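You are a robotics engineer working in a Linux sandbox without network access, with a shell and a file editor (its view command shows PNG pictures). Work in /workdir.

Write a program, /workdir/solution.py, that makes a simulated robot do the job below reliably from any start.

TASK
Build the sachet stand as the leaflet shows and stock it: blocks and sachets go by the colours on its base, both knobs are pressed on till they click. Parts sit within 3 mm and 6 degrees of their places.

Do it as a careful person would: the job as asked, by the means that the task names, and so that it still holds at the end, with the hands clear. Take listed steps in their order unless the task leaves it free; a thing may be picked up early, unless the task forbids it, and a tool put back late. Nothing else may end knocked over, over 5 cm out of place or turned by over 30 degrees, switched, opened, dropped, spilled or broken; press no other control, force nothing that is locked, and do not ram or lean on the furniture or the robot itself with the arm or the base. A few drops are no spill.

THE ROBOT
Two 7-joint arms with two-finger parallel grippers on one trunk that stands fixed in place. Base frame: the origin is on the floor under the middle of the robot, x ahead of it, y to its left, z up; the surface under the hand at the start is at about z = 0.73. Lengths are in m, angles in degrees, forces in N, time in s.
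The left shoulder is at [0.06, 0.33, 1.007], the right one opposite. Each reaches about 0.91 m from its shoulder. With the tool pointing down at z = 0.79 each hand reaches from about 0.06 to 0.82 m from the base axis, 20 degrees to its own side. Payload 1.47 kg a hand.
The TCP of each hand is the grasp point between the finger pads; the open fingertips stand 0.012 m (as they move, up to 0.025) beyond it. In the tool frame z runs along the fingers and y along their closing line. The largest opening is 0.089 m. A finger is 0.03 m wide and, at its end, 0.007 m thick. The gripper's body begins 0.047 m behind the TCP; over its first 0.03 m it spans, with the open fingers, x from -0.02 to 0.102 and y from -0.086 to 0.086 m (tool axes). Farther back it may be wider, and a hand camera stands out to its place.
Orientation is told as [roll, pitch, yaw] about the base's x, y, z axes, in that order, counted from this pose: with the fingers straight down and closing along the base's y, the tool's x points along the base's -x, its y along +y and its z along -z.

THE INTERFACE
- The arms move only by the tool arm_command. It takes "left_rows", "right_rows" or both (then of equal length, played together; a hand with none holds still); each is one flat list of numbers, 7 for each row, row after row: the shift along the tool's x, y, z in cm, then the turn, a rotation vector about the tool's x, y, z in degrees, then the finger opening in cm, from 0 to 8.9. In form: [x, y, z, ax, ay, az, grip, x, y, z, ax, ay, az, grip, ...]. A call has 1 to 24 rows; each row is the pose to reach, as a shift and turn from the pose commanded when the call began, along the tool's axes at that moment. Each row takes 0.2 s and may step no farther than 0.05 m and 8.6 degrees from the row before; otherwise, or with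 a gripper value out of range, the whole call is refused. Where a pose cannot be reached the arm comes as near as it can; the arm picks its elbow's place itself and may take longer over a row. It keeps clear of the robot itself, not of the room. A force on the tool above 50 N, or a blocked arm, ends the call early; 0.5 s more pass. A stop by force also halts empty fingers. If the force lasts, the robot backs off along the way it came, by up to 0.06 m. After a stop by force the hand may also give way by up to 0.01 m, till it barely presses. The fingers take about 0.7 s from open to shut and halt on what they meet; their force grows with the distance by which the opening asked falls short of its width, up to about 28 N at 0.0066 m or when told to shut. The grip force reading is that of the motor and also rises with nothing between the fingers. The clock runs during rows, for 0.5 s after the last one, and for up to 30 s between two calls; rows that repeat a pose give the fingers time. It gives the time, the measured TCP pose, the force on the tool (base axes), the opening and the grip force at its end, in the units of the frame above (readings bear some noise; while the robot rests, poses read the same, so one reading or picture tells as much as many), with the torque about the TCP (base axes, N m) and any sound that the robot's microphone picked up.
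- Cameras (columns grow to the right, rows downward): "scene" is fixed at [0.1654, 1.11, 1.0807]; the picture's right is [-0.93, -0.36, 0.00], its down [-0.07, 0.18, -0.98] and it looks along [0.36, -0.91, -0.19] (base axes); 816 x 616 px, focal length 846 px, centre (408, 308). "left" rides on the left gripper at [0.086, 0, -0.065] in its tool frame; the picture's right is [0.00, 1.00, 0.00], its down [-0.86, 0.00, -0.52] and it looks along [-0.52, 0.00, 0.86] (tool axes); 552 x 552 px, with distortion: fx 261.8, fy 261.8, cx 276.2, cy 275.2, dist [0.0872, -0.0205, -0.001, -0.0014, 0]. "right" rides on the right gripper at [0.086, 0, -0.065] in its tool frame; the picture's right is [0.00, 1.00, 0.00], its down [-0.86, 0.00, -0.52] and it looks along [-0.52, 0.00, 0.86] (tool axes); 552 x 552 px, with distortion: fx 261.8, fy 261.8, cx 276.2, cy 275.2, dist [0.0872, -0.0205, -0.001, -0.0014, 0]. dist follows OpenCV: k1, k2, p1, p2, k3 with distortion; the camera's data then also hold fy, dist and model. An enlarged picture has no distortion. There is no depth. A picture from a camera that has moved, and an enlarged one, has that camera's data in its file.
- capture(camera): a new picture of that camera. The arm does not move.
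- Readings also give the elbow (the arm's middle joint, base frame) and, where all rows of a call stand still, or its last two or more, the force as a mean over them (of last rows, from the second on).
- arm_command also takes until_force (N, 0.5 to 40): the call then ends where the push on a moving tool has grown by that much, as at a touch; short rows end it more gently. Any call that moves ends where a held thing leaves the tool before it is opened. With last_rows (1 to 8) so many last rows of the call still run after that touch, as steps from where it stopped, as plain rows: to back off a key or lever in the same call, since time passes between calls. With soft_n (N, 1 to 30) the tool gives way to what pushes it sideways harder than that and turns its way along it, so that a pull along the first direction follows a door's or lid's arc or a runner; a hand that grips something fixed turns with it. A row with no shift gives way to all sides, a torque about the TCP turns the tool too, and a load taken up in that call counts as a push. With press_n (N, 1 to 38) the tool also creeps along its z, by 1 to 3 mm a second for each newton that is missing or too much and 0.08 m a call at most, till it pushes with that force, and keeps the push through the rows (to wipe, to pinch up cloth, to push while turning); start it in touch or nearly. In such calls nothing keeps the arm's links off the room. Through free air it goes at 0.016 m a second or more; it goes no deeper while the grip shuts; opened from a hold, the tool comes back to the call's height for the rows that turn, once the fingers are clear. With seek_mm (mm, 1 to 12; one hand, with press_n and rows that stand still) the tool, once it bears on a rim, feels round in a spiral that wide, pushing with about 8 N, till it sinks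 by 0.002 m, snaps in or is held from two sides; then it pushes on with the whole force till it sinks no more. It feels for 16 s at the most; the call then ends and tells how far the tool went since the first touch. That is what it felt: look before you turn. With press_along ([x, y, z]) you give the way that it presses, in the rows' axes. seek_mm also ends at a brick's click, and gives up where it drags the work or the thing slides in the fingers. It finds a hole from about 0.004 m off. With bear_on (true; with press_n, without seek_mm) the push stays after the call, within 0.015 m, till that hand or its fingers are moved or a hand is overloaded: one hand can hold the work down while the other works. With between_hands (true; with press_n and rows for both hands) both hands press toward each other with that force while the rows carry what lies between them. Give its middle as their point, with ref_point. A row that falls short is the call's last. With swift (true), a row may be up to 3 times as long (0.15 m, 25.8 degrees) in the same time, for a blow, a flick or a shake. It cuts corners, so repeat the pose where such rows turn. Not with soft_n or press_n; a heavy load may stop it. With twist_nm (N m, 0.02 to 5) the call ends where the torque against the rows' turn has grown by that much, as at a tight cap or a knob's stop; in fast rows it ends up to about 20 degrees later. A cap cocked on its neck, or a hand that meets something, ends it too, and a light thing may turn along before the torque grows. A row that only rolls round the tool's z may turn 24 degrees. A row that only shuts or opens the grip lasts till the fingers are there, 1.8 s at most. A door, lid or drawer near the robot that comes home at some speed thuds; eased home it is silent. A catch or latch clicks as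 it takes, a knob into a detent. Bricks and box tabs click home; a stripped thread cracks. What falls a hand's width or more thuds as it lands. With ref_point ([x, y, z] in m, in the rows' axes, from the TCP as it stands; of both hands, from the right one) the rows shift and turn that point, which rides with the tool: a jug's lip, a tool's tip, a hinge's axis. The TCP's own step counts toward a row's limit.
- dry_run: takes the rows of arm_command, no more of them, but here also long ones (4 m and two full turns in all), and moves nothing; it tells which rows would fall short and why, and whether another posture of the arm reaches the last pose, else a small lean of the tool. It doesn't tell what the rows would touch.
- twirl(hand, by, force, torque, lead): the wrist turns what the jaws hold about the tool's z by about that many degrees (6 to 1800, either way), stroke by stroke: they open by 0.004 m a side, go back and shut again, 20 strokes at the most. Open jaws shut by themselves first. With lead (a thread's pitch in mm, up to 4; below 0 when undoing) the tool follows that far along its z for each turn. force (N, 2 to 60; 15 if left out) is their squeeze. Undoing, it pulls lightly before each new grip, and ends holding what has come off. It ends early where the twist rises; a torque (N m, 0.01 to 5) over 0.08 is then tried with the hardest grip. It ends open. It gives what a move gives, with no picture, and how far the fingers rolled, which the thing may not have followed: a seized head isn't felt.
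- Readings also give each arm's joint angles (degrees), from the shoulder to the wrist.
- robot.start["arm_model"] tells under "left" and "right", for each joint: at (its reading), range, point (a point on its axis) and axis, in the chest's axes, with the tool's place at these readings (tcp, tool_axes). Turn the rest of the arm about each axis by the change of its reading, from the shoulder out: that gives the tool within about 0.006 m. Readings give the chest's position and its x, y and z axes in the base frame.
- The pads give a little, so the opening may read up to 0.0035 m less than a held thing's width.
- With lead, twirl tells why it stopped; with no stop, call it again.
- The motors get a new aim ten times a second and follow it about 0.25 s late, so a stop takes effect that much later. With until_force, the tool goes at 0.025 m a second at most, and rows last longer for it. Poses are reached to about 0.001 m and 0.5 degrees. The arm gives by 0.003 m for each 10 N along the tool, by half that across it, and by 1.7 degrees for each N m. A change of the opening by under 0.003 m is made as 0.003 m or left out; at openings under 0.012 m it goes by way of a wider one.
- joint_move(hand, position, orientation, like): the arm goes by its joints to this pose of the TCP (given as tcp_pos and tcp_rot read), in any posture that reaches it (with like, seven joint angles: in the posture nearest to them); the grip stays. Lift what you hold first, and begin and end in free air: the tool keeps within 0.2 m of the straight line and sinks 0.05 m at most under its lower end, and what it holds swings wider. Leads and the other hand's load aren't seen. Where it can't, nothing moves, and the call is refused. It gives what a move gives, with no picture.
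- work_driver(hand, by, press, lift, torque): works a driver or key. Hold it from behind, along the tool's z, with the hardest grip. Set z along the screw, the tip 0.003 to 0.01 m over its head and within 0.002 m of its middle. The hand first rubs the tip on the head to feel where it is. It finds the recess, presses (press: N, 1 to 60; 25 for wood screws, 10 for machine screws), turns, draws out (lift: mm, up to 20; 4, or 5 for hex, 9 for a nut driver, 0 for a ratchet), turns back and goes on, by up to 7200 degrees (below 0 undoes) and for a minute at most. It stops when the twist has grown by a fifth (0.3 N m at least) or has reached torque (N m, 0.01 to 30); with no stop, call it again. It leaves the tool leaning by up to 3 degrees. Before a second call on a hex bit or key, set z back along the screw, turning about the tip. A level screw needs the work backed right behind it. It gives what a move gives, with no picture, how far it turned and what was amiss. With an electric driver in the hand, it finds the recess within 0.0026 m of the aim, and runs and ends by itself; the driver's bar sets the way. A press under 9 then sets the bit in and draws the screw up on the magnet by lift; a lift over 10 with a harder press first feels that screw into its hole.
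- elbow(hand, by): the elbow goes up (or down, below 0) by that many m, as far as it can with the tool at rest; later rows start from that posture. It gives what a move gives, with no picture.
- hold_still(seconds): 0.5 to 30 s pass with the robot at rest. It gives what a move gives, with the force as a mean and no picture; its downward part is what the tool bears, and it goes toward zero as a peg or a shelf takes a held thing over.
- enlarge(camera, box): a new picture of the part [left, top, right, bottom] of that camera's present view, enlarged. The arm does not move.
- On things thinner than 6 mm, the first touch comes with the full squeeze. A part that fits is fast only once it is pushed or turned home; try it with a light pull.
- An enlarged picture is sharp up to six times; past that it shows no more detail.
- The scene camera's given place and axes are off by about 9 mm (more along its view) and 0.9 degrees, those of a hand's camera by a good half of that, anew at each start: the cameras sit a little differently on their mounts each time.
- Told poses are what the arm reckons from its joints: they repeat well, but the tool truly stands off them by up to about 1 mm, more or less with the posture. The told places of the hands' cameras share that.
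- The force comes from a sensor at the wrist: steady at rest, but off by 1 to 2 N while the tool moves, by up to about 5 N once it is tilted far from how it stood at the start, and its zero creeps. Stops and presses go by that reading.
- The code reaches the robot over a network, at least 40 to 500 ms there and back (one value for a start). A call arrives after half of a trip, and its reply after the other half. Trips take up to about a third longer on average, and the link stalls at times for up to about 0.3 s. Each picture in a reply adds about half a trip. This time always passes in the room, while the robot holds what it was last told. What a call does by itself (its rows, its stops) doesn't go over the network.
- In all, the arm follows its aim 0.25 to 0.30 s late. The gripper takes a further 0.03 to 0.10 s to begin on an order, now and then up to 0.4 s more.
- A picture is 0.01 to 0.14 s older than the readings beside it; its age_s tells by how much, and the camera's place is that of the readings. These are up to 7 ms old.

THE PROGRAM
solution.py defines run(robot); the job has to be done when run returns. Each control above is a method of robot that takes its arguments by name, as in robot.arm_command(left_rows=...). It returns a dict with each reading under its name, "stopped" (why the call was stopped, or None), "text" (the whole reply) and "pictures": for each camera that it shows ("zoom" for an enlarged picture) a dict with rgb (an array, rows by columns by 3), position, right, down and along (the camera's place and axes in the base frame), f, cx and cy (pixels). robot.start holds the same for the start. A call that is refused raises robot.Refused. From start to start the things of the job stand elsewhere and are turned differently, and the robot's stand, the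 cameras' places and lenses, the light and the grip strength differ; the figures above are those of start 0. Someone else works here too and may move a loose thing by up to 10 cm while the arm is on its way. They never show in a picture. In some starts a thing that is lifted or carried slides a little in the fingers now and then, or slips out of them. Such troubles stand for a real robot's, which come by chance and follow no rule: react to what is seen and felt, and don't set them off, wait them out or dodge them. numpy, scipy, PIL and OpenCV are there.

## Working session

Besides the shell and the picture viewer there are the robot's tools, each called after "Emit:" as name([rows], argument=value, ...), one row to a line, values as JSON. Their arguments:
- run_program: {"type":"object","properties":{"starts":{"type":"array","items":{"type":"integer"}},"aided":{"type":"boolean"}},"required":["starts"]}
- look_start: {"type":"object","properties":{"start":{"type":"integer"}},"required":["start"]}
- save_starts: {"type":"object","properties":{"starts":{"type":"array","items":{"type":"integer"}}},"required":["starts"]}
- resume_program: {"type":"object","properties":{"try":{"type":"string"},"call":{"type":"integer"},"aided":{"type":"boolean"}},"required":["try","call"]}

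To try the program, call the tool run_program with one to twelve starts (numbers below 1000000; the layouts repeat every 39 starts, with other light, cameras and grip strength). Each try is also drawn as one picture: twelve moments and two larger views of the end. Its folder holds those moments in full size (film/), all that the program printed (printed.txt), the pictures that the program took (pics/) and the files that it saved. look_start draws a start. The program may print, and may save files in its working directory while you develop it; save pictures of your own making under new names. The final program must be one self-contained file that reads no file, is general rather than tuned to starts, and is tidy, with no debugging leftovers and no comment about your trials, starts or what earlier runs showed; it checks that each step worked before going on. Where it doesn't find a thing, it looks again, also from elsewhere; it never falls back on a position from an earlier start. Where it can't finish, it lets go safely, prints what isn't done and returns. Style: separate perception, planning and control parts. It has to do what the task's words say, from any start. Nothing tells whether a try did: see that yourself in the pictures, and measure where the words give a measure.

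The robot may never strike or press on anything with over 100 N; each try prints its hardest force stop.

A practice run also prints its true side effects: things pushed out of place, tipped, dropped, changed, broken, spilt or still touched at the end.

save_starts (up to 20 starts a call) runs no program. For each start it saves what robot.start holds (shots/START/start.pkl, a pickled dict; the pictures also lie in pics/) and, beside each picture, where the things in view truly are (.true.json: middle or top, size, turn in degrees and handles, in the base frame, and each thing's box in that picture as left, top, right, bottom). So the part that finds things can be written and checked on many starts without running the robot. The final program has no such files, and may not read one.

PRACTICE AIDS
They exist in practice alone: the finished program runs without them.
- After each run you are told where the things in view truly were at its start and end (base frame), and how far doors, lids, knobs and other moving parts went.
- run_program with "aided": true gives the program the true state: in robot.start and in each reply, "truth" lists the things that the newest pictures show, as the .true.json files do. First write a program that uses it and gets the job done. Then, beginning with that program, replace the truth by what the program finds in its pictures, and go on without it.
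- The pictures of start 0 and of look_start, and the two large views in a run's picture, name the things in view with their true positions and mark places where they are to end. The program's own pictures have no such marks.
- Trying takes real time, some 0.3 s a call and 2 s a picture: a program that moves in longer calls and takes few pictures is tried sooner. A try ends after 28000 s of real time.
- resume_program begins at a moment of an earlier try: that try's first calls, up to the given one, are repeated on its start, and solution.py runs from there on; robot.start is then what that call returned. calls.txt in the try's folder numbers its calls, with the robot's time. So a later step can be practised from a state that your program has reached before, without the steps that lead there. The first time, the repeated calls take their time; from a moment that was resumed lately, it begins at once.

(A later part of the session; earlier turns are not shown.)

```bash
cd /workdir; cat src/55_planning.py src/56_grasps.py src/50_kinematics.py
```

```text
# ----------------------------------------------------------------------------
# Planning, part 2: free room and routes.
# ----------------------------------------------------------------------------

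ARM_RADIUS = 60.0
HOVER = 25.0
CEILING = 1130.0
SIDESTEPS = [shift()] + [pose(yaw=a) @ shift(6) @ pose(yaw=-a) for a in range(0, 360, 45)]


class Room:
    """The table and the bodies on it as they stand now, for measuring clearances."""

    def __init__(self, bodies):
        self.bodies = list(bodies)
        self.backs = [inv(b.world) for b in self.bodies]
        self.bounds = np.array([(b.corners.min(0), b.corners.max(0)) for b in self.bodies]).reshape(-1, 2, 3)

    def clearance(self, shape, T, limit):
        """How far the shape at T keeps from the bodies, up to limit."""
        corners = apply(T, shape.corners)
        near = ((self.bounds[:, 0] < corners.max(0) + limit) & (self.bounds[:, 1] > corners.min(0) - limit)).all(1)
        for k in np.flatnonzero(near):
            other, relative = self.bodies[k].shape, self.backs[k] @ T
            limit = other.nearest(apply(relative, shape.wire), limit)
            limit = shape.nearest(apply(inv(relative), other.wire), limit) if limit > 0 else limit
            if limit <= 0:
                break
        return limit

    def buries(self, point):
        """Whether the point lies within one of the bodies."""
        return any(b.shape.distance(apply(back, [point]))[0] < 0 for b, back in zip(self.bodies, self.backs))

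    def spares(self, arm, T):
        """Whether the wrist and the forearm keep off everything with the tool at T."""
        points = arm.forearm(T)
        return points[:, 2].min() > TABLE + ARM_RADIUS and all(
            body.shape.nearest(apply(back, points), ARM_RADIUS) >= ARM_RADIUS
            for body, back, (_, high) in zip(self.bodies, self.backs, self.bounds)
            if high[2] + ARM_RADIUS > points[:, 2].min())

    def leeway(self, pieces, T, limit, floor=1.0):
        """How far the pieces (shape, pose in the tool) keep from the bodies with the tool at T, up to limit."""
        for shape, offset in pieces:
            if apply(T @ offset, shape.corners)[:, 2].min() < TABLE + floor:
                return -np.inf
            limit = self.clearance(shape, T @ offset, limit)
        return limit

    def free(self, pieces, poses, margin, floor=1.0):
        return all(self.leeway(pieces, T, margin, floor) >= margin for T in poses)


def line(A, B, step=12.0):
    length, angle = gap(A, B)
    count = int(max(length / step, angle / 8)) + 1
    return [blend(A, B, k / count) for k in range(1, count + 1)]


def sweep(A, B, turn):
    """Poses from A to B that turn about the vertical by turn, so that an upright load stays upright."""
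    unturned = pose(yaw=-turn) @ B
    count = int(max(np.linalg.norm(B[:3, 3] - A[:3, 3]) / 30, (abs(turn) + gap(A, unturned)[1]) / 8)) + 1
    poses = []
    for s in np.arange(1, count + 1) / count:
        T = pose(yaw=s * turn) @ blend(A, unturned, s)
        T[:3, 3] = (1 - s) * A[:3, 3] + s * B[:3, 3]
        poses.append(T)
    return poses


def climb(arm, room, pieces, T):
    """Poses that rise from T as far as they can, and shy away from what they pass."""
    poses, least = [T], room.leeway(pieces, T, 3.0, -3.0) - 0.5
    while T[2, 3] < CEILING:
        above, best = arm.pulled_in(raised(T, 12), min(25.0, arm.spare_reach(T) + 4)), -np.inf
        for aside in SIDESTEPS:
            leeway = room.leeway(pieces, aside @ above, 8.0, -3.0)
            if leeway > best + 0.5:
                T, best = aside @ above, leeway
            if best > 7.5:
                break
        if best < least:
            break
        poses.append(T)
    return poses


def thinned(poses):
    """The path without the poses that lie straight between their neighbours."""
    kept = [poses[0]]
    for T, after in zip(poses[1:], poses[2:]):
        if unit(T[:3, 3] - kept[-1][:3, 3]) @ unit(after[:3, 3] - T[:3, 3]) < 0.995:
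            kept.append(T)
    return kept + poses[1:][-1:]


def route(arm, room, pieces, start, joints, goal):
    """A path of tool poses that rises, crosses over everything and comes down to goal; or None."""
    R = goal[:3, :3] @ start[:3, :3].T
    turn = np.degrees(np.arctan2(R[1, 0] - R[0, 1], R[0, 0] + R[1, 1]))
    climbs = [climb(arm, room, pieces, T) for T in (start, goal)]
    for margin, way in itertools.product((22, 10), (turn, turn - np.copysign(360, turn))):
        for level in np.arange(min(start[2, 3], goal[2, 3]), CEILING + 20, 24.0):
            up, down = (poses[:1 + sum(T[2, 3] < level for T in poses[1:])] for poses in climbs)
            across = [arm.pulled_in(T, 25) for T in sweep(up[-1], down[-1], way)[:-1]]
            probes = across[len(across) // 2:] + across[:len(across) // 2] + [up[-1], down[-1]]
            if room.free(pieces, probes, margin, 2 * margin) and all(room.spares(arm, T) for T in across):
                path = thinned(up)[1:] + across + thinned(down[::-1])
                if arm.follow(joints, path)[1] > 4:
                    return path
                break
    return None


# ----------------------------------------------------------------------------
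# Planning, part 3: how to hold a part, and how to pass it from hand to hand.
# ----------------------------------------------------------------------------

FAIR, LAST_RESORT = 14.0, 40.0
MEETING_PLACES = ((430, 0, 1030), (480, 0, 1100))


class Grasp:
    """A way to hold a part: the tool's pose in the part's frame, and what speaks against it."""

    def __init__(self, kind, T, width, bite, cost=0.0, style=None):
        self.kind, self.T, self.width, self.bite, self.cost, self.style = kind, T, width, bite, cost, style

    def possible(self):
        """Whether the part fits under the gripper's body, between its links and between its open pads."""
        part = Room([Body(self.kind.shape, np.eye(4))])
        return all(part.clearance(gripper_shape(self.width + 8, pads), self.T, least) >= least
                   for pads, least in ((False, 5.9), (True, 1.5)))

    @property
    def pinch(self):
        """The frame, in the tool's, about which the part turns if it slips."""
        return shift(z=fingertip(self.width) - min(self.bite, 16) / 2)

    @property
    def shut(self):
        """The opening to ask for: a sachet's edges bear only a light squeeze."""
        return self.width - 4 if self.kind is SACHET and self.width > 10 else 0

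    def backed_off(self, by):
        return self.T @ shift(z=-by)

    def opened(self, by):
        return min(self.width + by, FULLY_OPEN)


def pinched_section(shape, middle, axis, width, plane):
    """The points, in the plane midway between the pads, at which the pads would both bear."""
    reach = np.ceil(shape.radius) + 30
    cells = middle + np.mgrid[-reach:reach, -reach:reach].reshape(2, -1).T @ plane
    cells = cells[((cells > shape.low - 0.1) & (cells < shape.high + 0.1)).all(1)]
    inner = width / 2 - 1 if width > 10 else 0
    return cells[np.all([(shape.distance(cells + side * inner * axis) < 0.05)
                         & (shape.distance(cells + side * (width / 2 + 1.5) * axis) > 0) for side in (1, -1)], axis=0)]


@functools.lru_cache(maxsize=None)
def grasps(kind):
    shape, found = kind.shape, []
    for axis, width, asides, bites, *height in kind.grips:
        axis = np.array(axis)
        top = np.array(ACROSS) if axis[2] else UP
        side = np.cross(top, axis)
        section = pinched_section(shape, np.array([0, 0, *(height or shape.middle[2:])]), axis, width, [side, top])
        centre = section.mean(0)
        angles = range(0, 360, 15) if axis[2] else [*range(-60, 65, 5), *range(75, 300, 15)]
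        for angle, aside in itertools.product(np.radians(angles), {sign * a for a in asides for sign in (1, -1)}):
            z = np.sin(angle) * side - np.cos(angle) * top
            x = np.cross(axis, z)
            strip = section[np.abs((section - centre) @ x - aside) < 15] - centre
            for bite in bites if len(strip) else ():
                tip = (strip @ z).min() + bite
                held = strip[(strip @ z < tip) & (strip @ z > tip - 40)]
                cost = 250 / len(held) + abs(held.mean(0) @ side) / 25 + 3 / bite
                for sign in (1, -1) if abs(held.mean(0) @ x - aside) < 11.5 else ():
                    T = shift(*(centre + aside * x + (tip - fingertip(width)) * z))
                    T[:3, :3] = np.c_[sign * x, sign * axis, z]
                    found.append(Grasp(kind, T, width, bite, cost, (width, bite, aside, round(angle / 0.5))))
    return found


def skewed(grasp, angle):
    """The grasp tipped about one fingertip, so that the other reaches deeper."""
    tip = shift(0, -np.copysign(grasp.width / 2, angle), fingertip(grasp.width))
    return Grasp(grasp.kind, grasp.T @ tip @ pose(roll=angle) @ inv(tip), grasp.width, grasp.bite, grasp.cost + abs(angle) / 10)


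def makeshift_grasps(kind):
    """All grasps, and some that take a leaning part askew or barely reach it."""
    edgewise = [g for g in grasps(kind) if g.width > 10 and g.bite < 10]
    return (grasps(kind) + [skewed(g, angle) for g in edgewise for angle in (-20, -10, 10, 20)]
            + [Grasp(kind, g.backed_off(2), g.width, g.bite - 2, g.cost + 3) for g in edgewise if g.bite < 4])


def strain(spare):
    """The cost of working with so little reach to spare."""
    return np.where(spare < 5, np.inf, (np.clip(70 - spare, 0, None) / 30) ** 2 + 25 / np.maximum(spare, 5))


class Site:
    """A pose at which a part is to be taken or let go, and which it leaves or reaches by rise, straight up or down."""

    TAKING = ((18, 0.0), (11, 0.4), (7, 1.5))
    LEAVING = ((12, 0.0), (7, 0.2))

    def __init__(self, room, T, rise, openings, cost=0.0, drops=(0,)):
        self.room, self.T, self.rise, self.openings, self.cost, self.drops = room, T, rise, openings, cost, drops
        self.fingers, self.arms = functools.cache(self.fingers), functools.cache(self.arms)

    def estimate(self, hand, tools):
        """The cost of the tilt and of the stretch, for each of the tool's poses in the part's frame."""
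        spare = np.minimum(*(hand.arm.spare_reach(raised(self.T, up) @ tools) for up in (0, self.rise)))
        tilt = np.degrees(np.arccos(np.clip(-(self.T @ tools)[..., 2, 2], -1, 1)))
        return np.where(tilt < 63, self.cost + (tilt / 31) ** 2 + strain(spare), np.inf)

    def squeeze(self, opening, poses):
        """The cost of passing close by the things around."""
        least = 6.0
        for T in poses:
            least = self.room.leeway([(gripper_shape(opening), np.eye(4))], T, least, 0.7)
            if least < 0.4:
                return np.inf
        return ((6 - least) / 4) ** 2

    def fingers(self, grasp):
        """The cost of finding room for the fingers, their best opening, and how far above the site they let go."""
        for drop in self.drops if grasp.possible else ():
            T = raised(self.T, drop)
            shut = self.squeeze(grasp.width, [raised(T, up) @ grasp.T for up in np.linspace(0, self.rise, 4)])
            way = [T @ grasp.backed_off(by) for by in np.linspace(0, grasp.bite + 12, 4)]
            best = (np.inf, 0)
            for extra, cost in self.openings if np.isfinite(shut) else ():
                if best[0] > max(cost, shut):
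                    best = min(best, (cost + max(shut, self.squeeze(grasp.opened(extra), way)), grasp.opened(extra)))
            if np.isfinite(best[0]):
                return best[0] + drop / 8, best[1], drop
        return np.inf, None, 0

    def arms(self, hand, grasp):
        """The cost of coming near the joints' ends; infinite where the arm cannot do it."""
        arm, T = hand.arm, self.T @ grasp.T
        partner = Room([Body(gripper_shape(FULLY_OPEN), hand.partner.berth)])
        if partner.clearance(gripper_shape(FULLY_OPEN), raised(T, 80), 40) < 40 or not self.room.spares(arm, T):
            return np.inf
        joints = arm.easy_posture(T)
        if joints is None or arm.follow(joints, [raised(T, self.rise)])[1] < 6:
            return np.inf
        return max(0.0, abs(joints[6]) - 110) / 40


def taken_at(thing):
    """The pose in which the closing fingers leave a part: one that leans in its rack is set upright."""
    return thing.world if thing.parent is None else upright(thing.world, thing.shape.high[2] - 15)


def lift_for(kind):
    return max(20.0, kind.entry + 4)


def sources(room, thing):
    """The sites at which the thing may be taken; a sachet may be tipped a little in its slot."""
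    tips = (0, -3, 3) if thing.kind is SACHET and thing.parent else (0,)
    return [Site(room, taken_at(thing) @ shift(z=26) @ pose(roll=tip) @ shift(z=-26), lift_for(thing.kind), Site.TAKING,
                 2.0 * bool(tip)) for tip in tips]


def seats(room, kind, T):
    """The sites at which a part may be let go on the stand; a rail slides the last bit by itself."""
    return [Site(room, T @ pose(yaw=turn), kind.entry + 8, Site.LEAVING, drops=(0, 3, 7) if kind is RAIL else (0,))
            for turn in kind.turns]


class Plan:
    """How one hand holds a part, and the sites at which it takes it or lets it go."""

    def __init__(self, hand, grasp, sites, cost):
        self.hand, self.grasp, self.sites, self.cost = hand, grasp, sites, cost


def plans(hands, options, *choices, shunned=(), limit=FAIR, varied=False):
    """Yield the Plans that hold a part in one of these ways at one site out of each choice, the cheapest first.

    The hands and orientations in shunned cost more; with varied, each hand comes with each style of grasp only once.
    """
    tools, queue, styles = np.array([g.T for g in options]), [], set()
    for hand in hands:
        own = np.array([g.cost for g in options])
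        for T in (T for other, T in shunned if other is hand):
            own += 1.5 * (np.einsum("nij,ij->n", tools[:, :3, :3], T[:3, :3]) > 2.9)
        estimates = {site: site.estimate(hand, tools) for choice in choices for site in choice}
        for sites in itertools.product(*choices):
            total = own + sum(estimates[site] for site in sites)
            queue += [(total[k], hand, options[k], sites) for k in np.flatnonzero(total < limit)]
    queue = [(cost, 0, k, *rest) for k, (cost, *rest) in enumerate(queue)]
    heapq.heapify(queue)
    while queue:
        cost, stage, k, hand, grasp, sites = heapq.heappop(queue)
        if varied and (hand, grasp.style) in styles:
            continue
        if stage == 2 * len(sites):
            styles.add((hand, grasp.style))
            yield Plan(hand, grasp, sites, cost)
            continue
        site = sites[stage % len(sites)]
        cost += site.fingers(grasp)[0] if stage < len(sites) else site.arms(hand, grasp)
        if cost < limit:
            heapq.heappush(queue, (cost, stage + 1, k, hand, grasp, sites))


def elbow_room(given, taken):
    """How far the grippers keep apart, up to 8, while one hand comes and takes a part and the other goes."""
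    least = 8.0
    for still, moving in ((given, taken), (taken, given)):
        other = Room([Body(gripper_shape(still.width), still.T)])
        for opening, by in [(moving.width, 0), *((moving.opened(14), by) for by in (0, 15, 40))]:
            least = other.clearance(gripper_shape(opening), moving.backed_off(by), least) if least > 0 else least
    return least


def takers(given, options):
    """Yield the options that leave the two grippers room, each with the cost of their closeness."""
    other, back = gripper_shape(given.width), inv(given.T)
    for start in range(0, len(options), 200):
        batch = options[start:start + 200]
        corners = np.array([apply(back @ g.T, np.resize(gripper_shape(g.width).corners, (96, 3))) for g in batch])
        apart = other.distances(corners.reshape(-1, 3), 2.0).reshape(len(batch), -1).min(1) >= 1.9
        for taken in itertools.compress(batch, apart):
            if taken.possible and (room := elbow_room(given, taken)) >= 1.9:
                yield taken, (8 - room) ** 2 / 12


def meetings(room, giver, given, taken):
    """Yield poses of the part in mid-air at which both hands can hold it, each from its own side."""
    holds = {giver: given, giver.partner: taken}
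    left, right = (holds[hand].T for hand in sorted(holds, key=lambda hand: -hand.arm.shoulder[1]))
    y = unit(apply(left, -200 * UP) - apply(right, -200 * UP))
    ahead = left[:3, 2] + right[:3, 2] + 0.01 * left[:3, 0] + 0.003 * left[:3, 1]
    x = unit(ahead - (ahead @ y) * y)
    between = shift(*(left[:3, 3] + right[:3, 3]) / 2)
    between[:3, :3] = np.c_[x, y, np.cross(x, y)]
    pitches = (60, 30, 90, 0) + ((120, -30, 150, -60, 180, -90, 210, -120) if np.linalg.norm(ahead) < 0.7 else ())
    for place, pitch in itertools.product(MEETING_PLACES, pitches):
        T = pose(place, pitch=pitch) @ inv(between)
        pieces = [(given.kind.shape, np.eye(4)), *((gripper_shape(g.width), g.T) for g in holds.values())]
        if room.free(pieces, [T], 40) and all(
                room.spares(hand.arm, T @ g.T) and hand.arm.easy_posture(T @ g.backed_off(by), 15) is not None
                for hand, g in holds.items() for by in (0, g.bite + 50)):
            yield T


class Passing:
    """Plans how a part gets to one of the goals by way of the other hand."""

    def __init__(self, room, hands, kind, goals):
        self.room, self.goals = room, goals
        self.any = sorted(grasps(kind), key=lambda g: g.cost)
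        own, tools = np.array([g.cost for g in self.any]), np.array([g.T for g in self.any])
        costs = {hand: own + np.min([site.estimate(hand, tools) for site in goals], axis=0) for hand in hands}
        self.final = {hand: [self.any[k] for k in np.argsort(cost) if cost[k] < FAIR] for hand, cost in costs.items()}

    def offers(self, giver, given, twice):
        """Yield (cost, the other hand's grasp, the meeting place); with twice that hand has to give the part back."""
        taker = giver.partner
        for taken, cost in itertools.islice(takers(given, self.any if twice else self.final[taker]), 8 if twice else 150):
            if twice:
                onward = next((taken.cost + back[0] for back in self.offers(taker, taken, False)), None)
            else:
                onward = next((plan.cost for plan in plans([taker], [taken], self.goals)), None)
            for T in itertools.islice(meetings(self.room, giver, given, taken), onward is not None):
                yield cost + onward, taken, T

    def best(self, holds):
        """The best of the Plans to begin with, the other hand's grasp and the meeting place; or None."""
        holds = list(itertools.islice(holds, 150))
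        for twice, count in ((False, 150), (True, 20)):
            least, best = np.inf, None
            for hold in holds[:count]:
                for cost, taken, T in itertools.islice(self.offers(hold.hand, hold.grasp, twice), 5 * (hold.cost + 1 < least)):
                    if hold.cost + cost < least:
                        least, best = hold.cost + cost, (hold, taken, T)
            if best:
                return best
        return None


def hover(hand, site):
    """The tool's pose with its load well above a seat."""
    return hand.arm.pulled_in(hand.pose_for(raised(site.T, hand.load.kind.entry + HOVER)), 8)
# ----------------------------------------------------------------------------
# Planning, part 1: what an arm can reach.
# ----------------------------------------------------------------------------

TOOL_DOWN = np.diag([-1.0, 1.0, -1.0, 1.0])
STRAIGHT_ELBOW = 22.0


def tool_pose(xyz, yaw=0.0, pitch=0.0, roll=0.0):
    return pose(xyz, yaw, pitch, roll) @ TOOL_DOWN


class Arm:
    """The kinematic model of one arm."""

    def __init__(self, model, chest):
        self.zero = np.array(model["at"], float)
        self.low, self.high = np.array(model["range"], float).T
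        self.points = apply(chest, 1000 * np.array(model["point"]))
        self.axes = unit(np.array(model["axis"]) @ chest[:3, :3].T)
        self.tool = shift(*apply(chest, 1000 * np.array(model["tcp"])))
        self.tool[:3, :3] = Rotation.from_matrix(chest[:3, :3] @ np.array(model["tool_axes"]).T).as_matrix()
        self.shoulder, self.wrist = self.points[0], apply(inv(self.tool), self.points[5])
        self.length = np.linalg.norm(np.diff(self.points[[0, 3, 5]], axis=0), axis=1).sum()

    def forward(self, joints):
        """The tool's pose and its Jacobian (mm and degrees for each degree)."""
        turns = Rotation.from_rotvec(self.axes * (joints - self.zero)[:, None], degrees=True).as_matrix()
        R, t = np.eye(3), np.zeros(3)
        points, axes = np.zeros((7, 3)), np.zeros((7, 3))
        for k, (turn, point, axis) in enumerate(zip(turns, self.points, self.axes)):
            points[k], axes[k] = R @ point + t, R @ axis
            R = R @ turn
            t = points[k] - R @ point
        T = shift(*(R @ self.tool[:3, 3] + t))
        T[:3, :3] = R @ self.tool[:3, :3]
        return T, np.vstack([np.radians(np.cross(axes, T[:3, 3] - points)).T, axes.T])

    def step_to(self, joints, goal, rounds=12):
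        """The joints for goal that lie nearest to the given ones, or None."""
        joints = np.array(joints, float)
        for _ in range(rounds):
            T, J = self.forward(joints)
            turn = np.degrees(cv2.Rodrigues(goal[:3, :3] @ T[:3, :3].T)[0].ravel())
            miss = np.r_[goal[:3, 3] - T[:3, 3], turn]
            if np.abs(miss).max() < 0.2:
                return joints
            step = J.T @ np.linalg.solve(J @ J.T + 1e-3 * np.eye(6), miss)
            joints += step * min(1.0, 25 / np.abs(step).max())
        return None

    def slack(self, joints):
        """Degrees left to the nearest end of a joint; a straight elbow counts as one."""
        return min((joints - self.low).min(), (self.high - joints).min(), joints[3] - STRAIGHT_ELBOW)

    def spare_reach(self, goals):
        """Millimetres by which the wrist could go farther from the shoulder, for one tool pose or many."""
        shoulder = np.einsum("...ji,...j->...i", goals[..., :3, :3], self.shoulder - goals[..., :3, 3])
        aside = np.hypot(shoulder[..., 0], shoulder[..., 1]) - np.hypot(*self.wrist[:2])
        return self.length - np.hypot(aside, shoulder[..., 2] - self.wrist[2])

    def forearm(self, goal):
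        """Points along the wrist and the forearm with the tool at goal."""
        shoulder = apply(inv(goal), self.shoulder)
        wrist = apply(goal, np.r_[np.hypot(*self.wrist[:2]) * unit(shoulder[:2]), self.wrist[2]])
        return wrist + np.arange(0, 200, 40)[:, None] * unit(self.shoulder - wrist)

    def pulled_in(self, goal, spare):
        """The goal, moved level toward the shoulder until the arm has that much reach to spare."""
        inward = unit((self.shoulder - goal[:3, 3]) * [1, 1, 0])
        for _ in range(4):
            goal = shift(*(inward * max(0.0, spare - self.spare_reach(goal)))) @ goal
        return goal

    def posture(self, goal, swing=0.0):
        """Joints for goal with the elbow up, or swung aside by about that angle; None if out of reach."""
        if self.spare_reach(goal) < 3:
            return None
        way = goal[:3, 3] - 200 * goal[:3, 2] - self.shoulder
        azimuth = np.degrees(np.arctan2(way[1], way[0])) * self.axes[0, 2]
        joints = np.array([azimuth - swing, 15.0, 1.3 * swing, 95.0, 0.0, 75.0, 0.0])
        T, J = self.forward(joints)
        joints[6] = np.sign(J[3:, 6] @ T[:3, 2]) * untwist(inv(T) @ goal)[5]
        T = self.forward(joints)[0]
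        for s in (0.34, 0.67, 1.0):
            joints = self.step_to(joints, blend(T, goal, s))
            if joints is None:
                return None
        joints[6] = wrap(joints[6])
        return joints

    def easy_posture(self, goal, slack=10.0):
        """Joints for goal that keep at least that far from their ends, or None."""
        for swing in (0, -25, 25, -50, 50):
            joints = self.posture(goal, swing)
            if joints is not None and self.slack(joints) >= slack:
                return joints
        return None

    def follow(self, joints, path):
        """The joints at the end of a path of poses and the least slack on the way."""
        T, least = self.forward(joints)[0], self.slack(joints)
        for goal in path:
            length, angle = gap(T, goal)
            count = int(max(length / 60, angle / 25)) + 1
            for k in range(count):
                joints = self.step_to(joints, blend(T, goal, (k + 1) / count))
                if joints is None:
                    return None, -np.inf
                least = min(least, self.slack(joints))
                if least < 0:
                    return None, least
            T = goal
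        return joints, least
```

```bash
cd /workdir; cat src/45_scene.py src/58_leaflet.py
```

```text
# ----------------------------------------------------------------------------
# Perception, part 4: the scene as it is believed to be, and bringing it up to date.
# ----------------------------------------------------------------------------

ON_TABLE = (3, 3, 0.2, 0.05, 0.05, 3)
IN_RACK = (1.0, 0.6, 0.1, 2.0, 0.2, 0.7)
IN_FINGERS = (2.0, 0.8, 2.0, 0.5, 2.5, 0.5)
ANYHOW = (2, 2, 2, 3, 3, 3)
ROLLING = (5, 5, 5, 14, 14, 0)
SLIDES = ((0, 0), (-3, 0), (4, 0), (9, 0), (16, 0), (4, 9), (4, -9))
SWINGS = tuple(itertools.product((-6, 2, 10), (-35, -26, -17, -9, 9, 17, 26, 35)))
STAND_ERROR = (1.5, 1.5, 0, 0, 0, 0.6)
ARM_ERROR = (1.0, 1.0, 1.0, 0.15, 0.15, 0.15)
MOUNT_ERROR = (5, 5, 5, 0.7, 0.7, 0.7)
CONTENTS = {PLATE_RACK: PLATE_SLOTS, SACHET_RACK: [(SACHET, T) for T in SACHET_SLOTS]}
SEEN = 0.45


def fit(views, bodies, spreads, searches=(), widths=(0.8, 0.4, 0.2)):
    """Fit the frames in spreads; each (frame, spans) of searches is first sought widely."""
    prepare(bodies, spreads)
    for frame, spans in searches:
        hunt(views, bodies, frame, spans)
        frame.prior = frame.T.copy()
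    refine(views, bodies, widths)


def levelled(T):
    return pose((T[0, 3], T[1, 3], TABLE), heading(T))


def seen(body, least=SEEN):
    return body.seen >= 20 and body.support >= least


class Scene:
    def __init__(self):
        self.things, self.scenery = [], []
        self.bare = np.zeros(GRID.shape[:2], bool)

    @property
    def bodies(self):
        return [t for t in self.things if not (t.lost and t.kind.grips)] + self.scenery

    def all(self, kind, colour=None):
        return [t for t in self.things if t.kind is kind and colour in (None, t.colour)]

    @property
    def base(self):
        return self.all(BASE)[0]

    def without(self, *things):
        return [b for b in self.bodies if b not in things]

    def over_bare_table(self, points):
        cells = np.rint((points[:, :2] - GRID[0, 0]) / CELL).astype(int).clip(0, np.array(self.bare.shape) - 1)
        return self.bare[tuple(cells.T)].all()

    def free_places(self, thing, radius, near, count):
        """Places of bare table with that much room for the thing, as close to near as may be."""
        roomy = CELL * ndimage.distance_transform_edt(self.bare)[::5, ::5] > radius
        points = np.c_[GRID[::5, ::5][roomy], np.full(roomy.sum(), TABLE + 4)]
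        for body in self.without(thing):
            points = points[body.shape.distance(apply(inv(body.world), points)) > radius + 15]
        places = []
        while len(points) and len(places) < count:
            places.append(points[np.linalg.norm(points[:, :2] - near, axis=1).argmin()])
            points = points[np.linalg.norm(points - places[-1], axis=1) > 70]
        return [shift(x, y, TABLE) for x, y, _ in places]

    def identify(self, views, kind, colour=None):
        """Find one more part of that kind standing on the table and add it to the scene; None if there is none."""
        room, tried, best = Room(self.bodies), [], (0.0, None)
        found = [s for view in views for s in sightings(view, kind, np.eye(4), [colour or kind.tint], 4)]
        for score, T, _ in sorted(found, key=lambda s: -s[0]):
            if len(tried) == 6 or score < 0.12:
                break
            if any(gap(T, other)[0] < 8 for other in tried) or room.buries(apply(T, kind.shape.middle)):
                continue
            tried.append(T)
            for turn in (0, 180) if kind is PLATE_RACK else (0,):
                thing = Thing(kind, T @ pose(yaw=turn), colour=colour)
                group = [thing] + [Thing(k, slot, thing) for k, slot in CONTENTS.get(kind, ())]
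                searches = [(thing, (reach, reach, 0, 0, 0, 4)) for reach in ((16, 5) if kind in CONTENTS else (9,))]
                fit(views, self.bodies + group, {thing: ON_TABLE}, searches, widths=(1.0, 0.5))
                support = sum(t.matched for t in group) / max(sum(t.seen for t in group), 40)
                if support >= (0.55 if kind is PLATE_RACK else SEEN):
                    best = max(best, (support * (0.5 + score), group), key=lambda b: b[0])
        if best[1] is None:
            return None
        self.things += best[1]
        return best[1][0]

    def calibrate(self, views):
        """Find how the cameras sit on their mounts, from pictures of the base out of several directions."""
        base, mounts = self.base, list(dict.fromkeys(v.mount for v in views))
        wide = [v for v in views if v.focal[0] < 300]
        for view in wide:
            view.drift.T = np.eye(4)
        anchor = base.T.copy()
        for view in wide:
            base.T = anchor.copy()
            fit([view], [base], {base: ON_TABLE}, [(base, (22, 22, 10, 0, 0, 3))] * 2, widths=(1.0,))
            view.drift.T = inv(view.tool) @ anchor @ inv(base.T) @ view.tool
        base.T = anchor
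        for widths in ((1.0, 0.6), (0.5, 0.3, 0.2)):
            prepare([base], {base: (20, 20, 0.4, 0.05, 0.05, 5)})
            for mount in mounts:
                mount.prior, mount.spread = np.eye(4), np.array(MOUNT_ERROR, float)
            for view in views:
                view.drift.prior, view.drift.spread = np.eye(4), np.array(ARM_ERROR) / 2
            refine(wide if widths[0] == 1.0 else views, [base], widths)
        for mount in mounts:
            mount.loosen(FIXED)
        base.T = levelled(base.T)
        return seen(base)

    def locate(self, views, thing, reach=6.0):
        """Bring the pose of a part that waits on the table or in its rack up to date.  Tells whether it is there."""
        root, bodies = thing.chain[-1], self.bodies
        contents = [t for t in self.things if t.parent is root]
        before = {frame: frame.T.copy() for frame in [root, *contents]}
        footing = Frame(shift(*root.middle))
        root.attach(footing)
        prepare(bodies, {footing: ON_TABLE, **dict.fromkeys(contents, IN_RACK)})
        leaning = [t for t in contents if t.kind is SACHET]
        for sachet in leaning:
            sachet.sought = False
        hunt(views, bodies, footing, (reach, reach, 0, 0, 0, 4))
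        footing.prior = footing.T.copy()
        for sachet in leaning:
            sachet.sought = True
            hunt(views, bodies, sachet, (1.5, 0.8, 0, 4.5, 0, 0), 2)
        refine(views, bodies)
        root.attach(None)
        if not seen(thing):
            for frame, T in before.items():
                frame.T = T
        return seen(thing)

    def align(self, views):
        """Fit the racks and the base, and with them the drift of the arm in each of the views."""
        for rack in self.all(SACHET_RACK):
            self.locate(views, rack, 2)
        roots = [t for t in self.bodies if t in self.things and not t.kind.grips and not t.lost]
        prepare(self.bodies, {root: (0.5, 0.5, 0, 0, 0, 0.2) for root in roots})
        for view in views:
            view.drift.loosen(ARM_ERROR)
        refine(views, self.bodies, (1.0, 0.6, 0.3))
        for view in views:
            view.drift.loosen(FIXED)

    def plausible(self, views, thing, others):
        """Whether the thing may lie as it has been fitted: it shows, has its tint and is not sunk into anything."""
        plates = Room([t for t in others if t in self.things and not (t.kind.stands or thing.kind.stands)])
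        return (seen(thing, 0.6) and plates.leeway([(thing.shape, np.eye(4))], thing.world, 1.0, -3.0) > -2.5
                and not Room(others).buries(thing.middle) and resemblance(views, thing, others) > 0.45)

    def recover(self, views, thing):
        """Find a lost thing again, where it was or anywhere in the views.  Tells whether it shows."""
        wide, close = ([v for v in views if (v.focal[0] < 300) == is_wide] for is_wide in (True, False))
        self.align(close)
        group = [t for t in self.things if thing in t.chain]
        others, shape, was, parent = self.without(*group), thing.shape, thing.world, thing.parent
        starts = [T @ pose(yaw=180 * round(heading(inv(T) @ was) / 180)) for view in wide if thing.kind.stands
                  for _, T, _ in sightings(view, thing.kind, np.eye(4), [thing.tint], 2)]
        if thing.kind.grips:
            starts += [T @ flip for T in fallen_poses(thing, close, others) for flip in (np.eye(4), upside_down(shape))]
        spans, results = np.array(ANYHOW if thing.kind.grips else (8, 8, 0, 0, 0, 3)), []
        if thing.kind is KNOB:
            starts, spans = starts + rolled_poses(thing, close, others, starts), np.array(ROLLING)
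        for T in distinct([was, *starts], shape):
            centre = Frame(T @ shift(*shape.middle))
            thing.attach(centre, T)
            fit(close, others + group, {centre: spans}, [(centre, spans)], (0.8, 0.4))
            if self.plausible(close, thing, others):
                evidence = sum(2 * t.matched - t.seen for t in group)
                results.append((evidence * (1 + 0.25 * right_way_up(close, thing, others + group)), thing.world))
        thing.attach(parent, was)
        if results:
            T = max(results, key=lambda r: r[0])[1]
            thing.attach(parent if gap(T, was)[0] < 4 else None, settled(shape, T, Room(others)))
            thing.lost = False
        return not thing.lost

    def read_colour(self, views, thing):
        """The colour of a sachet, from the upper part of its faces."""
        face = [(x, y, z) for x in range(-27, 28, 3) for y in (-4.5, 4.5) for z in range(46, 78, 3)]
        prepare(self.bodies, {})
        return colour_at(views, apply(thing.world, face), self.bodies)

    def read_dots(self, views):
        """The colours of the dots in the base's pockets."""
        prepare(self.bodies, {})
        dots = [np.vstack([circle(x, 0, r, POCKET_FLOOR, 8) for r in (3, 7)]) for x in POCKETS]
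        return [colour_at(views, apply(self.base.world, dot), self.without(self.base)) for dot in dots]

    def fit_stand(self, views, drift, mover, spread, starts, spans):
        """Fit the stand and the arms' drifts, and then whatever rides on the frame mover as well.

        The views of the watching arm place the stand; those of the working arm, whose drift is given, follow.
        """
        base, bodies = self.base, self.bodies
        frame = [t for t in self.things if t.parent is base and t.kind is not SACHET and t is not mover]
        prepare(bodies, {base: STAND_ERROR, mover: spread, **{t: t.kind.slack for t in frame}})
        for view in views:
            view.drift.prior, view.drift.spread = np.eye(4), np.array(ARM_ERROR)
        for thing in self.things:
            thing.sought = thing is base or thing in frame
            thing.prior = thing.home if thing in frame else thing.prior
        steady = [v for v in views if v.drift is not drift]
        hunt(steady, bodies, base, (4, 4, 0, 0, 0, 1), 2, pull=0.03)
        refine(steady, bodies, (0.8, 0.4))
        hunt([v for v in views if v not in steady], bodies, drift, (2.5, 2.5, 2, 0, 0, 0), 2, pull=0.1)
        refine(views, bodies, (0.6, 0.3))
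        for thing in self.things:
            thing.sought |= mover in thing.chain
        hunt_from(views, bodies, mover, starts, spans)
        refine(views, bodies, (0.4, 0.2))

    def hold_search(self, load, moves):
        """How loose a held part's pose is, the starts from which to seek it after these moves, and how widely."""
        hold = load.parent
        down = -hold.world[2, :3] * [1, 0, 1]
        wobble = np.array((0, 0.2, 0, 1, 0, 1)) * (load.kind is SACHET)
        starts = [hold.T @ shift(*(slid * down)) @ pose(pitch=turn) for slid, turn in moves]
        return IN_FINGERS + 2.5 * wobble, starts, (5, 0, 5, 0, 5, 0) + 5 * wobble

    def measure(self, views, load):
        """Fit the stand and the held part, which may have slid in the fingers.  Tells whether that shows."""
        for moves in (SLIDES, SWINGS):
            self.fit_stand(views, load.parent.parent, load.parent, *self.hold_search(load, moves))
            if load.support > 0.85:
                break
        return seen(load)

    def gauge(self, views, load):
        """Fit a part that is held in mid-air, and the drift of the arm that holds it.  Tells whether it shows."""
        hold, drift = load.parent, load.parent.parent
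        for moves in (SLIDES, SWINGS):
            spread, starts, spans = self.hold_search(load, moves)
            prepare(self.bodies, {hold: np.add(spread, (0, 0.5, 0, 1, 0, 1)), drift: ARM_ERROR})
            hunt_from(views, self.bodies, hold, starts, np.add(spans, (0, 1.5, 0, 2, 0, 2)))
            refine(views, self.bodies)
            if load.support > 0.85:
                break
        return seen(load)

    def inspect(self, views, drift, thing):
        """Fit a part that has been let go on the stand.  Tells whether it shows."""
        starts = [thing.T, raised(thing.T, thing.kind.entry)]
        self.fit_stand(views, drift, thing, (1, 1, 2, 2, 1, 1), starts, (2, 2, 4, 4, 2, 0))
        return seen(thing)
# ----------------------------------------------------------------------------
# Planning, part 4: the leaflet's steps, and where to look from.
# ----------------------------------------------------------------------------

class Step:
    """One part to be fitted: its place on the base, and the earlier steps whose parts receive it."""

    def __init__(self, kind, T, colour=None, rests_on=(), span=30.0):
        self.kind, self.T, self.colour, self.rests_on, self.span = kind, T, colour, list(rests_on), span
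        self.thing, self.done = None, False
        self.releases = self.presses = self.dead_ends = 0

    def __str__(self):
        return f"{self.colour} {self.kind.name}" if self.colour else self.kind.name

    @property
    def contacts(self):
        """The two points, in the seat's frame, where the part's foot first meets the stand."""
        return np.array([(-self.span, 0, self.kind.entry), (self.span, 0, self.kind.entry)], float)

    def seat(self, base):
        """Where the part has to go, given how the parts that receive it stand."""
        if not self.rests_on:
            return base.world @ self.T
        ends = (self.rests_on[0].thing, self.rests_on[-1].thing)
        a, b = (apply(inv(self.T) @ end.T @ inv(end.home) @ self.T, point) for end, point in zip(ends, self.contacts))
        yaw = np.degrees(np.arctan2(b[1] - a[1], b[0] - a[0]))
        return base.world @ self.T @ pose((*(a + b)[:2] / 2, 0), yaw)

    def nearest_turn(self, seat, T):
        """The turn about its upright axis that takes the part at T nearest to the seat's heading."""
        yaw = heading(inv(seat) @ T)
        return pose(yaw=yaw if self.kind is KNOB else 180 * round(yaw / 180))

    def takes(self, thing):
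        return thing.kind is self.kind and thing.colour == self.colour

    def seated(self, base, thing):
        """Whether the thing sits in this step's place; a knob may still wait for its press, a sachet lean in its slot."""
        seat = self.seat(base)
        miss = untwist(inv(seat @ self.nearest_turn(seat, thing.world)) @ thing.world)
        tilt = {SACHET: 9, KNOB: 9, SIGN: min(1.5 + self.releases, 5.5)}.get(self.kind, 4)
        return (np.linalg.norm(miss[:2]) < (4.5 if self.kind is SACHET else 2.8)
                and abs(miss[2]) < (7 if self.kind is KNOB else 2) and np.linalg.norm(miss[3:]) < tilt)

    def accept(self, base, thing):
        """Make the thing a part of the stand."""
        thing.attach(base)
        thing.home = self.T @ self.nearest_turn(self.T, thing.T)
        self.thing, self.done = thing, self.kind is not KNOB

    def trials(self):
        """For each fresh look, the offsets at which to feel for the opening; a sachet turns in the fingers if it is rubbed."""
        if self.kind is SACHET:
            return [[(x, 0)] for x in (0, 0, 1.3, -1.3, 2.2, -2.2)]
        spiral = [(0.6 + 0.14 * k) * np.array([np.cos(2.4 * k + 0.9), np.sin(2.4 * k + 0.9)]) for k in range(9)]
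        return [[(0, 0)] + [way * self.kind.feel * aside for aside in spiral] for way in (1, -1, 1.4)]


def leaflet_steps(dots):
    blocks = [Step(BLOCK, pose((x, 0, POCKET_FLOOR), 90), colour) for x, colour in zip(POCKETS, dots)]
    sachets = [Step(SACHET, block.T @ shift(0, y, 4), block.colour, [block]) for block in blocks for y in (13.5, -13.5)]
    boards = [Step(BOARD, pose((x, 0, 6), 90)) for x in (-105, 105)]
    rails = [Step(RAIL, shift(0, y, 16), None, boards, 105) for y in (42, -42)]
    bar = Step(BAR, shift(0, 0, 141), None, boards, 105)
    knobs = [Step(KNOB, board.T @ shift(z=147), None, [board], 7) for board in boards]
    return [*blocks, *sachets, *boards, *rails, bar, *knobs, Step(SIGN, shift(0, 0, 145), None, [bar], 45)]


def aimed(target, distance, yaw, pitch):
    """The tool pose of that yaw and pitch whose camera looks at the target from that far."""
    T = tool_pose((0, 0, 0), yaw, pitch)
    return shift(*(np.asarray(target) - apply(T @ CAMERA, distance * UP))) @ T


def outward(arm):
    return np.sign(arm.shoulder[1])


def overhead(arm, x, y):
    """A pose for looking straight down on that place of the table."""
    bearing = np.degrees(np.arctan2(y - arm.shoulder[1], x - arm.shoulder[0]))
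    return arm.pulled_in(aimed((x, y, TABLE), 440, 180 + bearing / 2, 25), 30)


def ring_poses(arm, x, y):
    """For each of five sides, the poses from which to look down on that place, the best first."""
    target = shift(x, y, TABLE + 20)
    bearing = np.degrees(np.arctan2(y - arm.shoulder[1], x - arm.shoulder[0]))
    above = aimed((0, 0, 0), 370, 180 + bearing / 2, 31)
    for side in bearing + np.arange(36, 360, 72):
        options = (arm.pulled_in(target @ pose(yaw=side, pitch=tilt) @ pose(yaw=spin - side) @ raised(above, higher), 25)
                   for tilt, higher in ((24, 0), (14, 50)) for spin in (0, -60, 60))
        yield [T for T in options if arm.easy_posture(T) is not None]


def calibration_poses(arm, base):
    target = base.middle
    bearing = np.degrees(np.arctan2(*(target - arm.shoulder)[1::-1]))
    return [arm.pulled_in(aimed(target, 390, bearing + outward(arm) * turn, pitch), 30)
            for turn, pitch in ((95, 8), (180, 25), (265, 8))]


def watch_pose(arm, base):
    """Where the idle hand waits: beside the stand, out of the way, with its camera on it."""
    for azimuth in range(50, 95, 5):
        T = aimed(base.middle + 145 * UP, 445, -outward(arm) * azimuth, -37)
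        if (T @ CAMERA)[0, 3] > 300:
            break
    return arm.pulled_in(T, 30)
```

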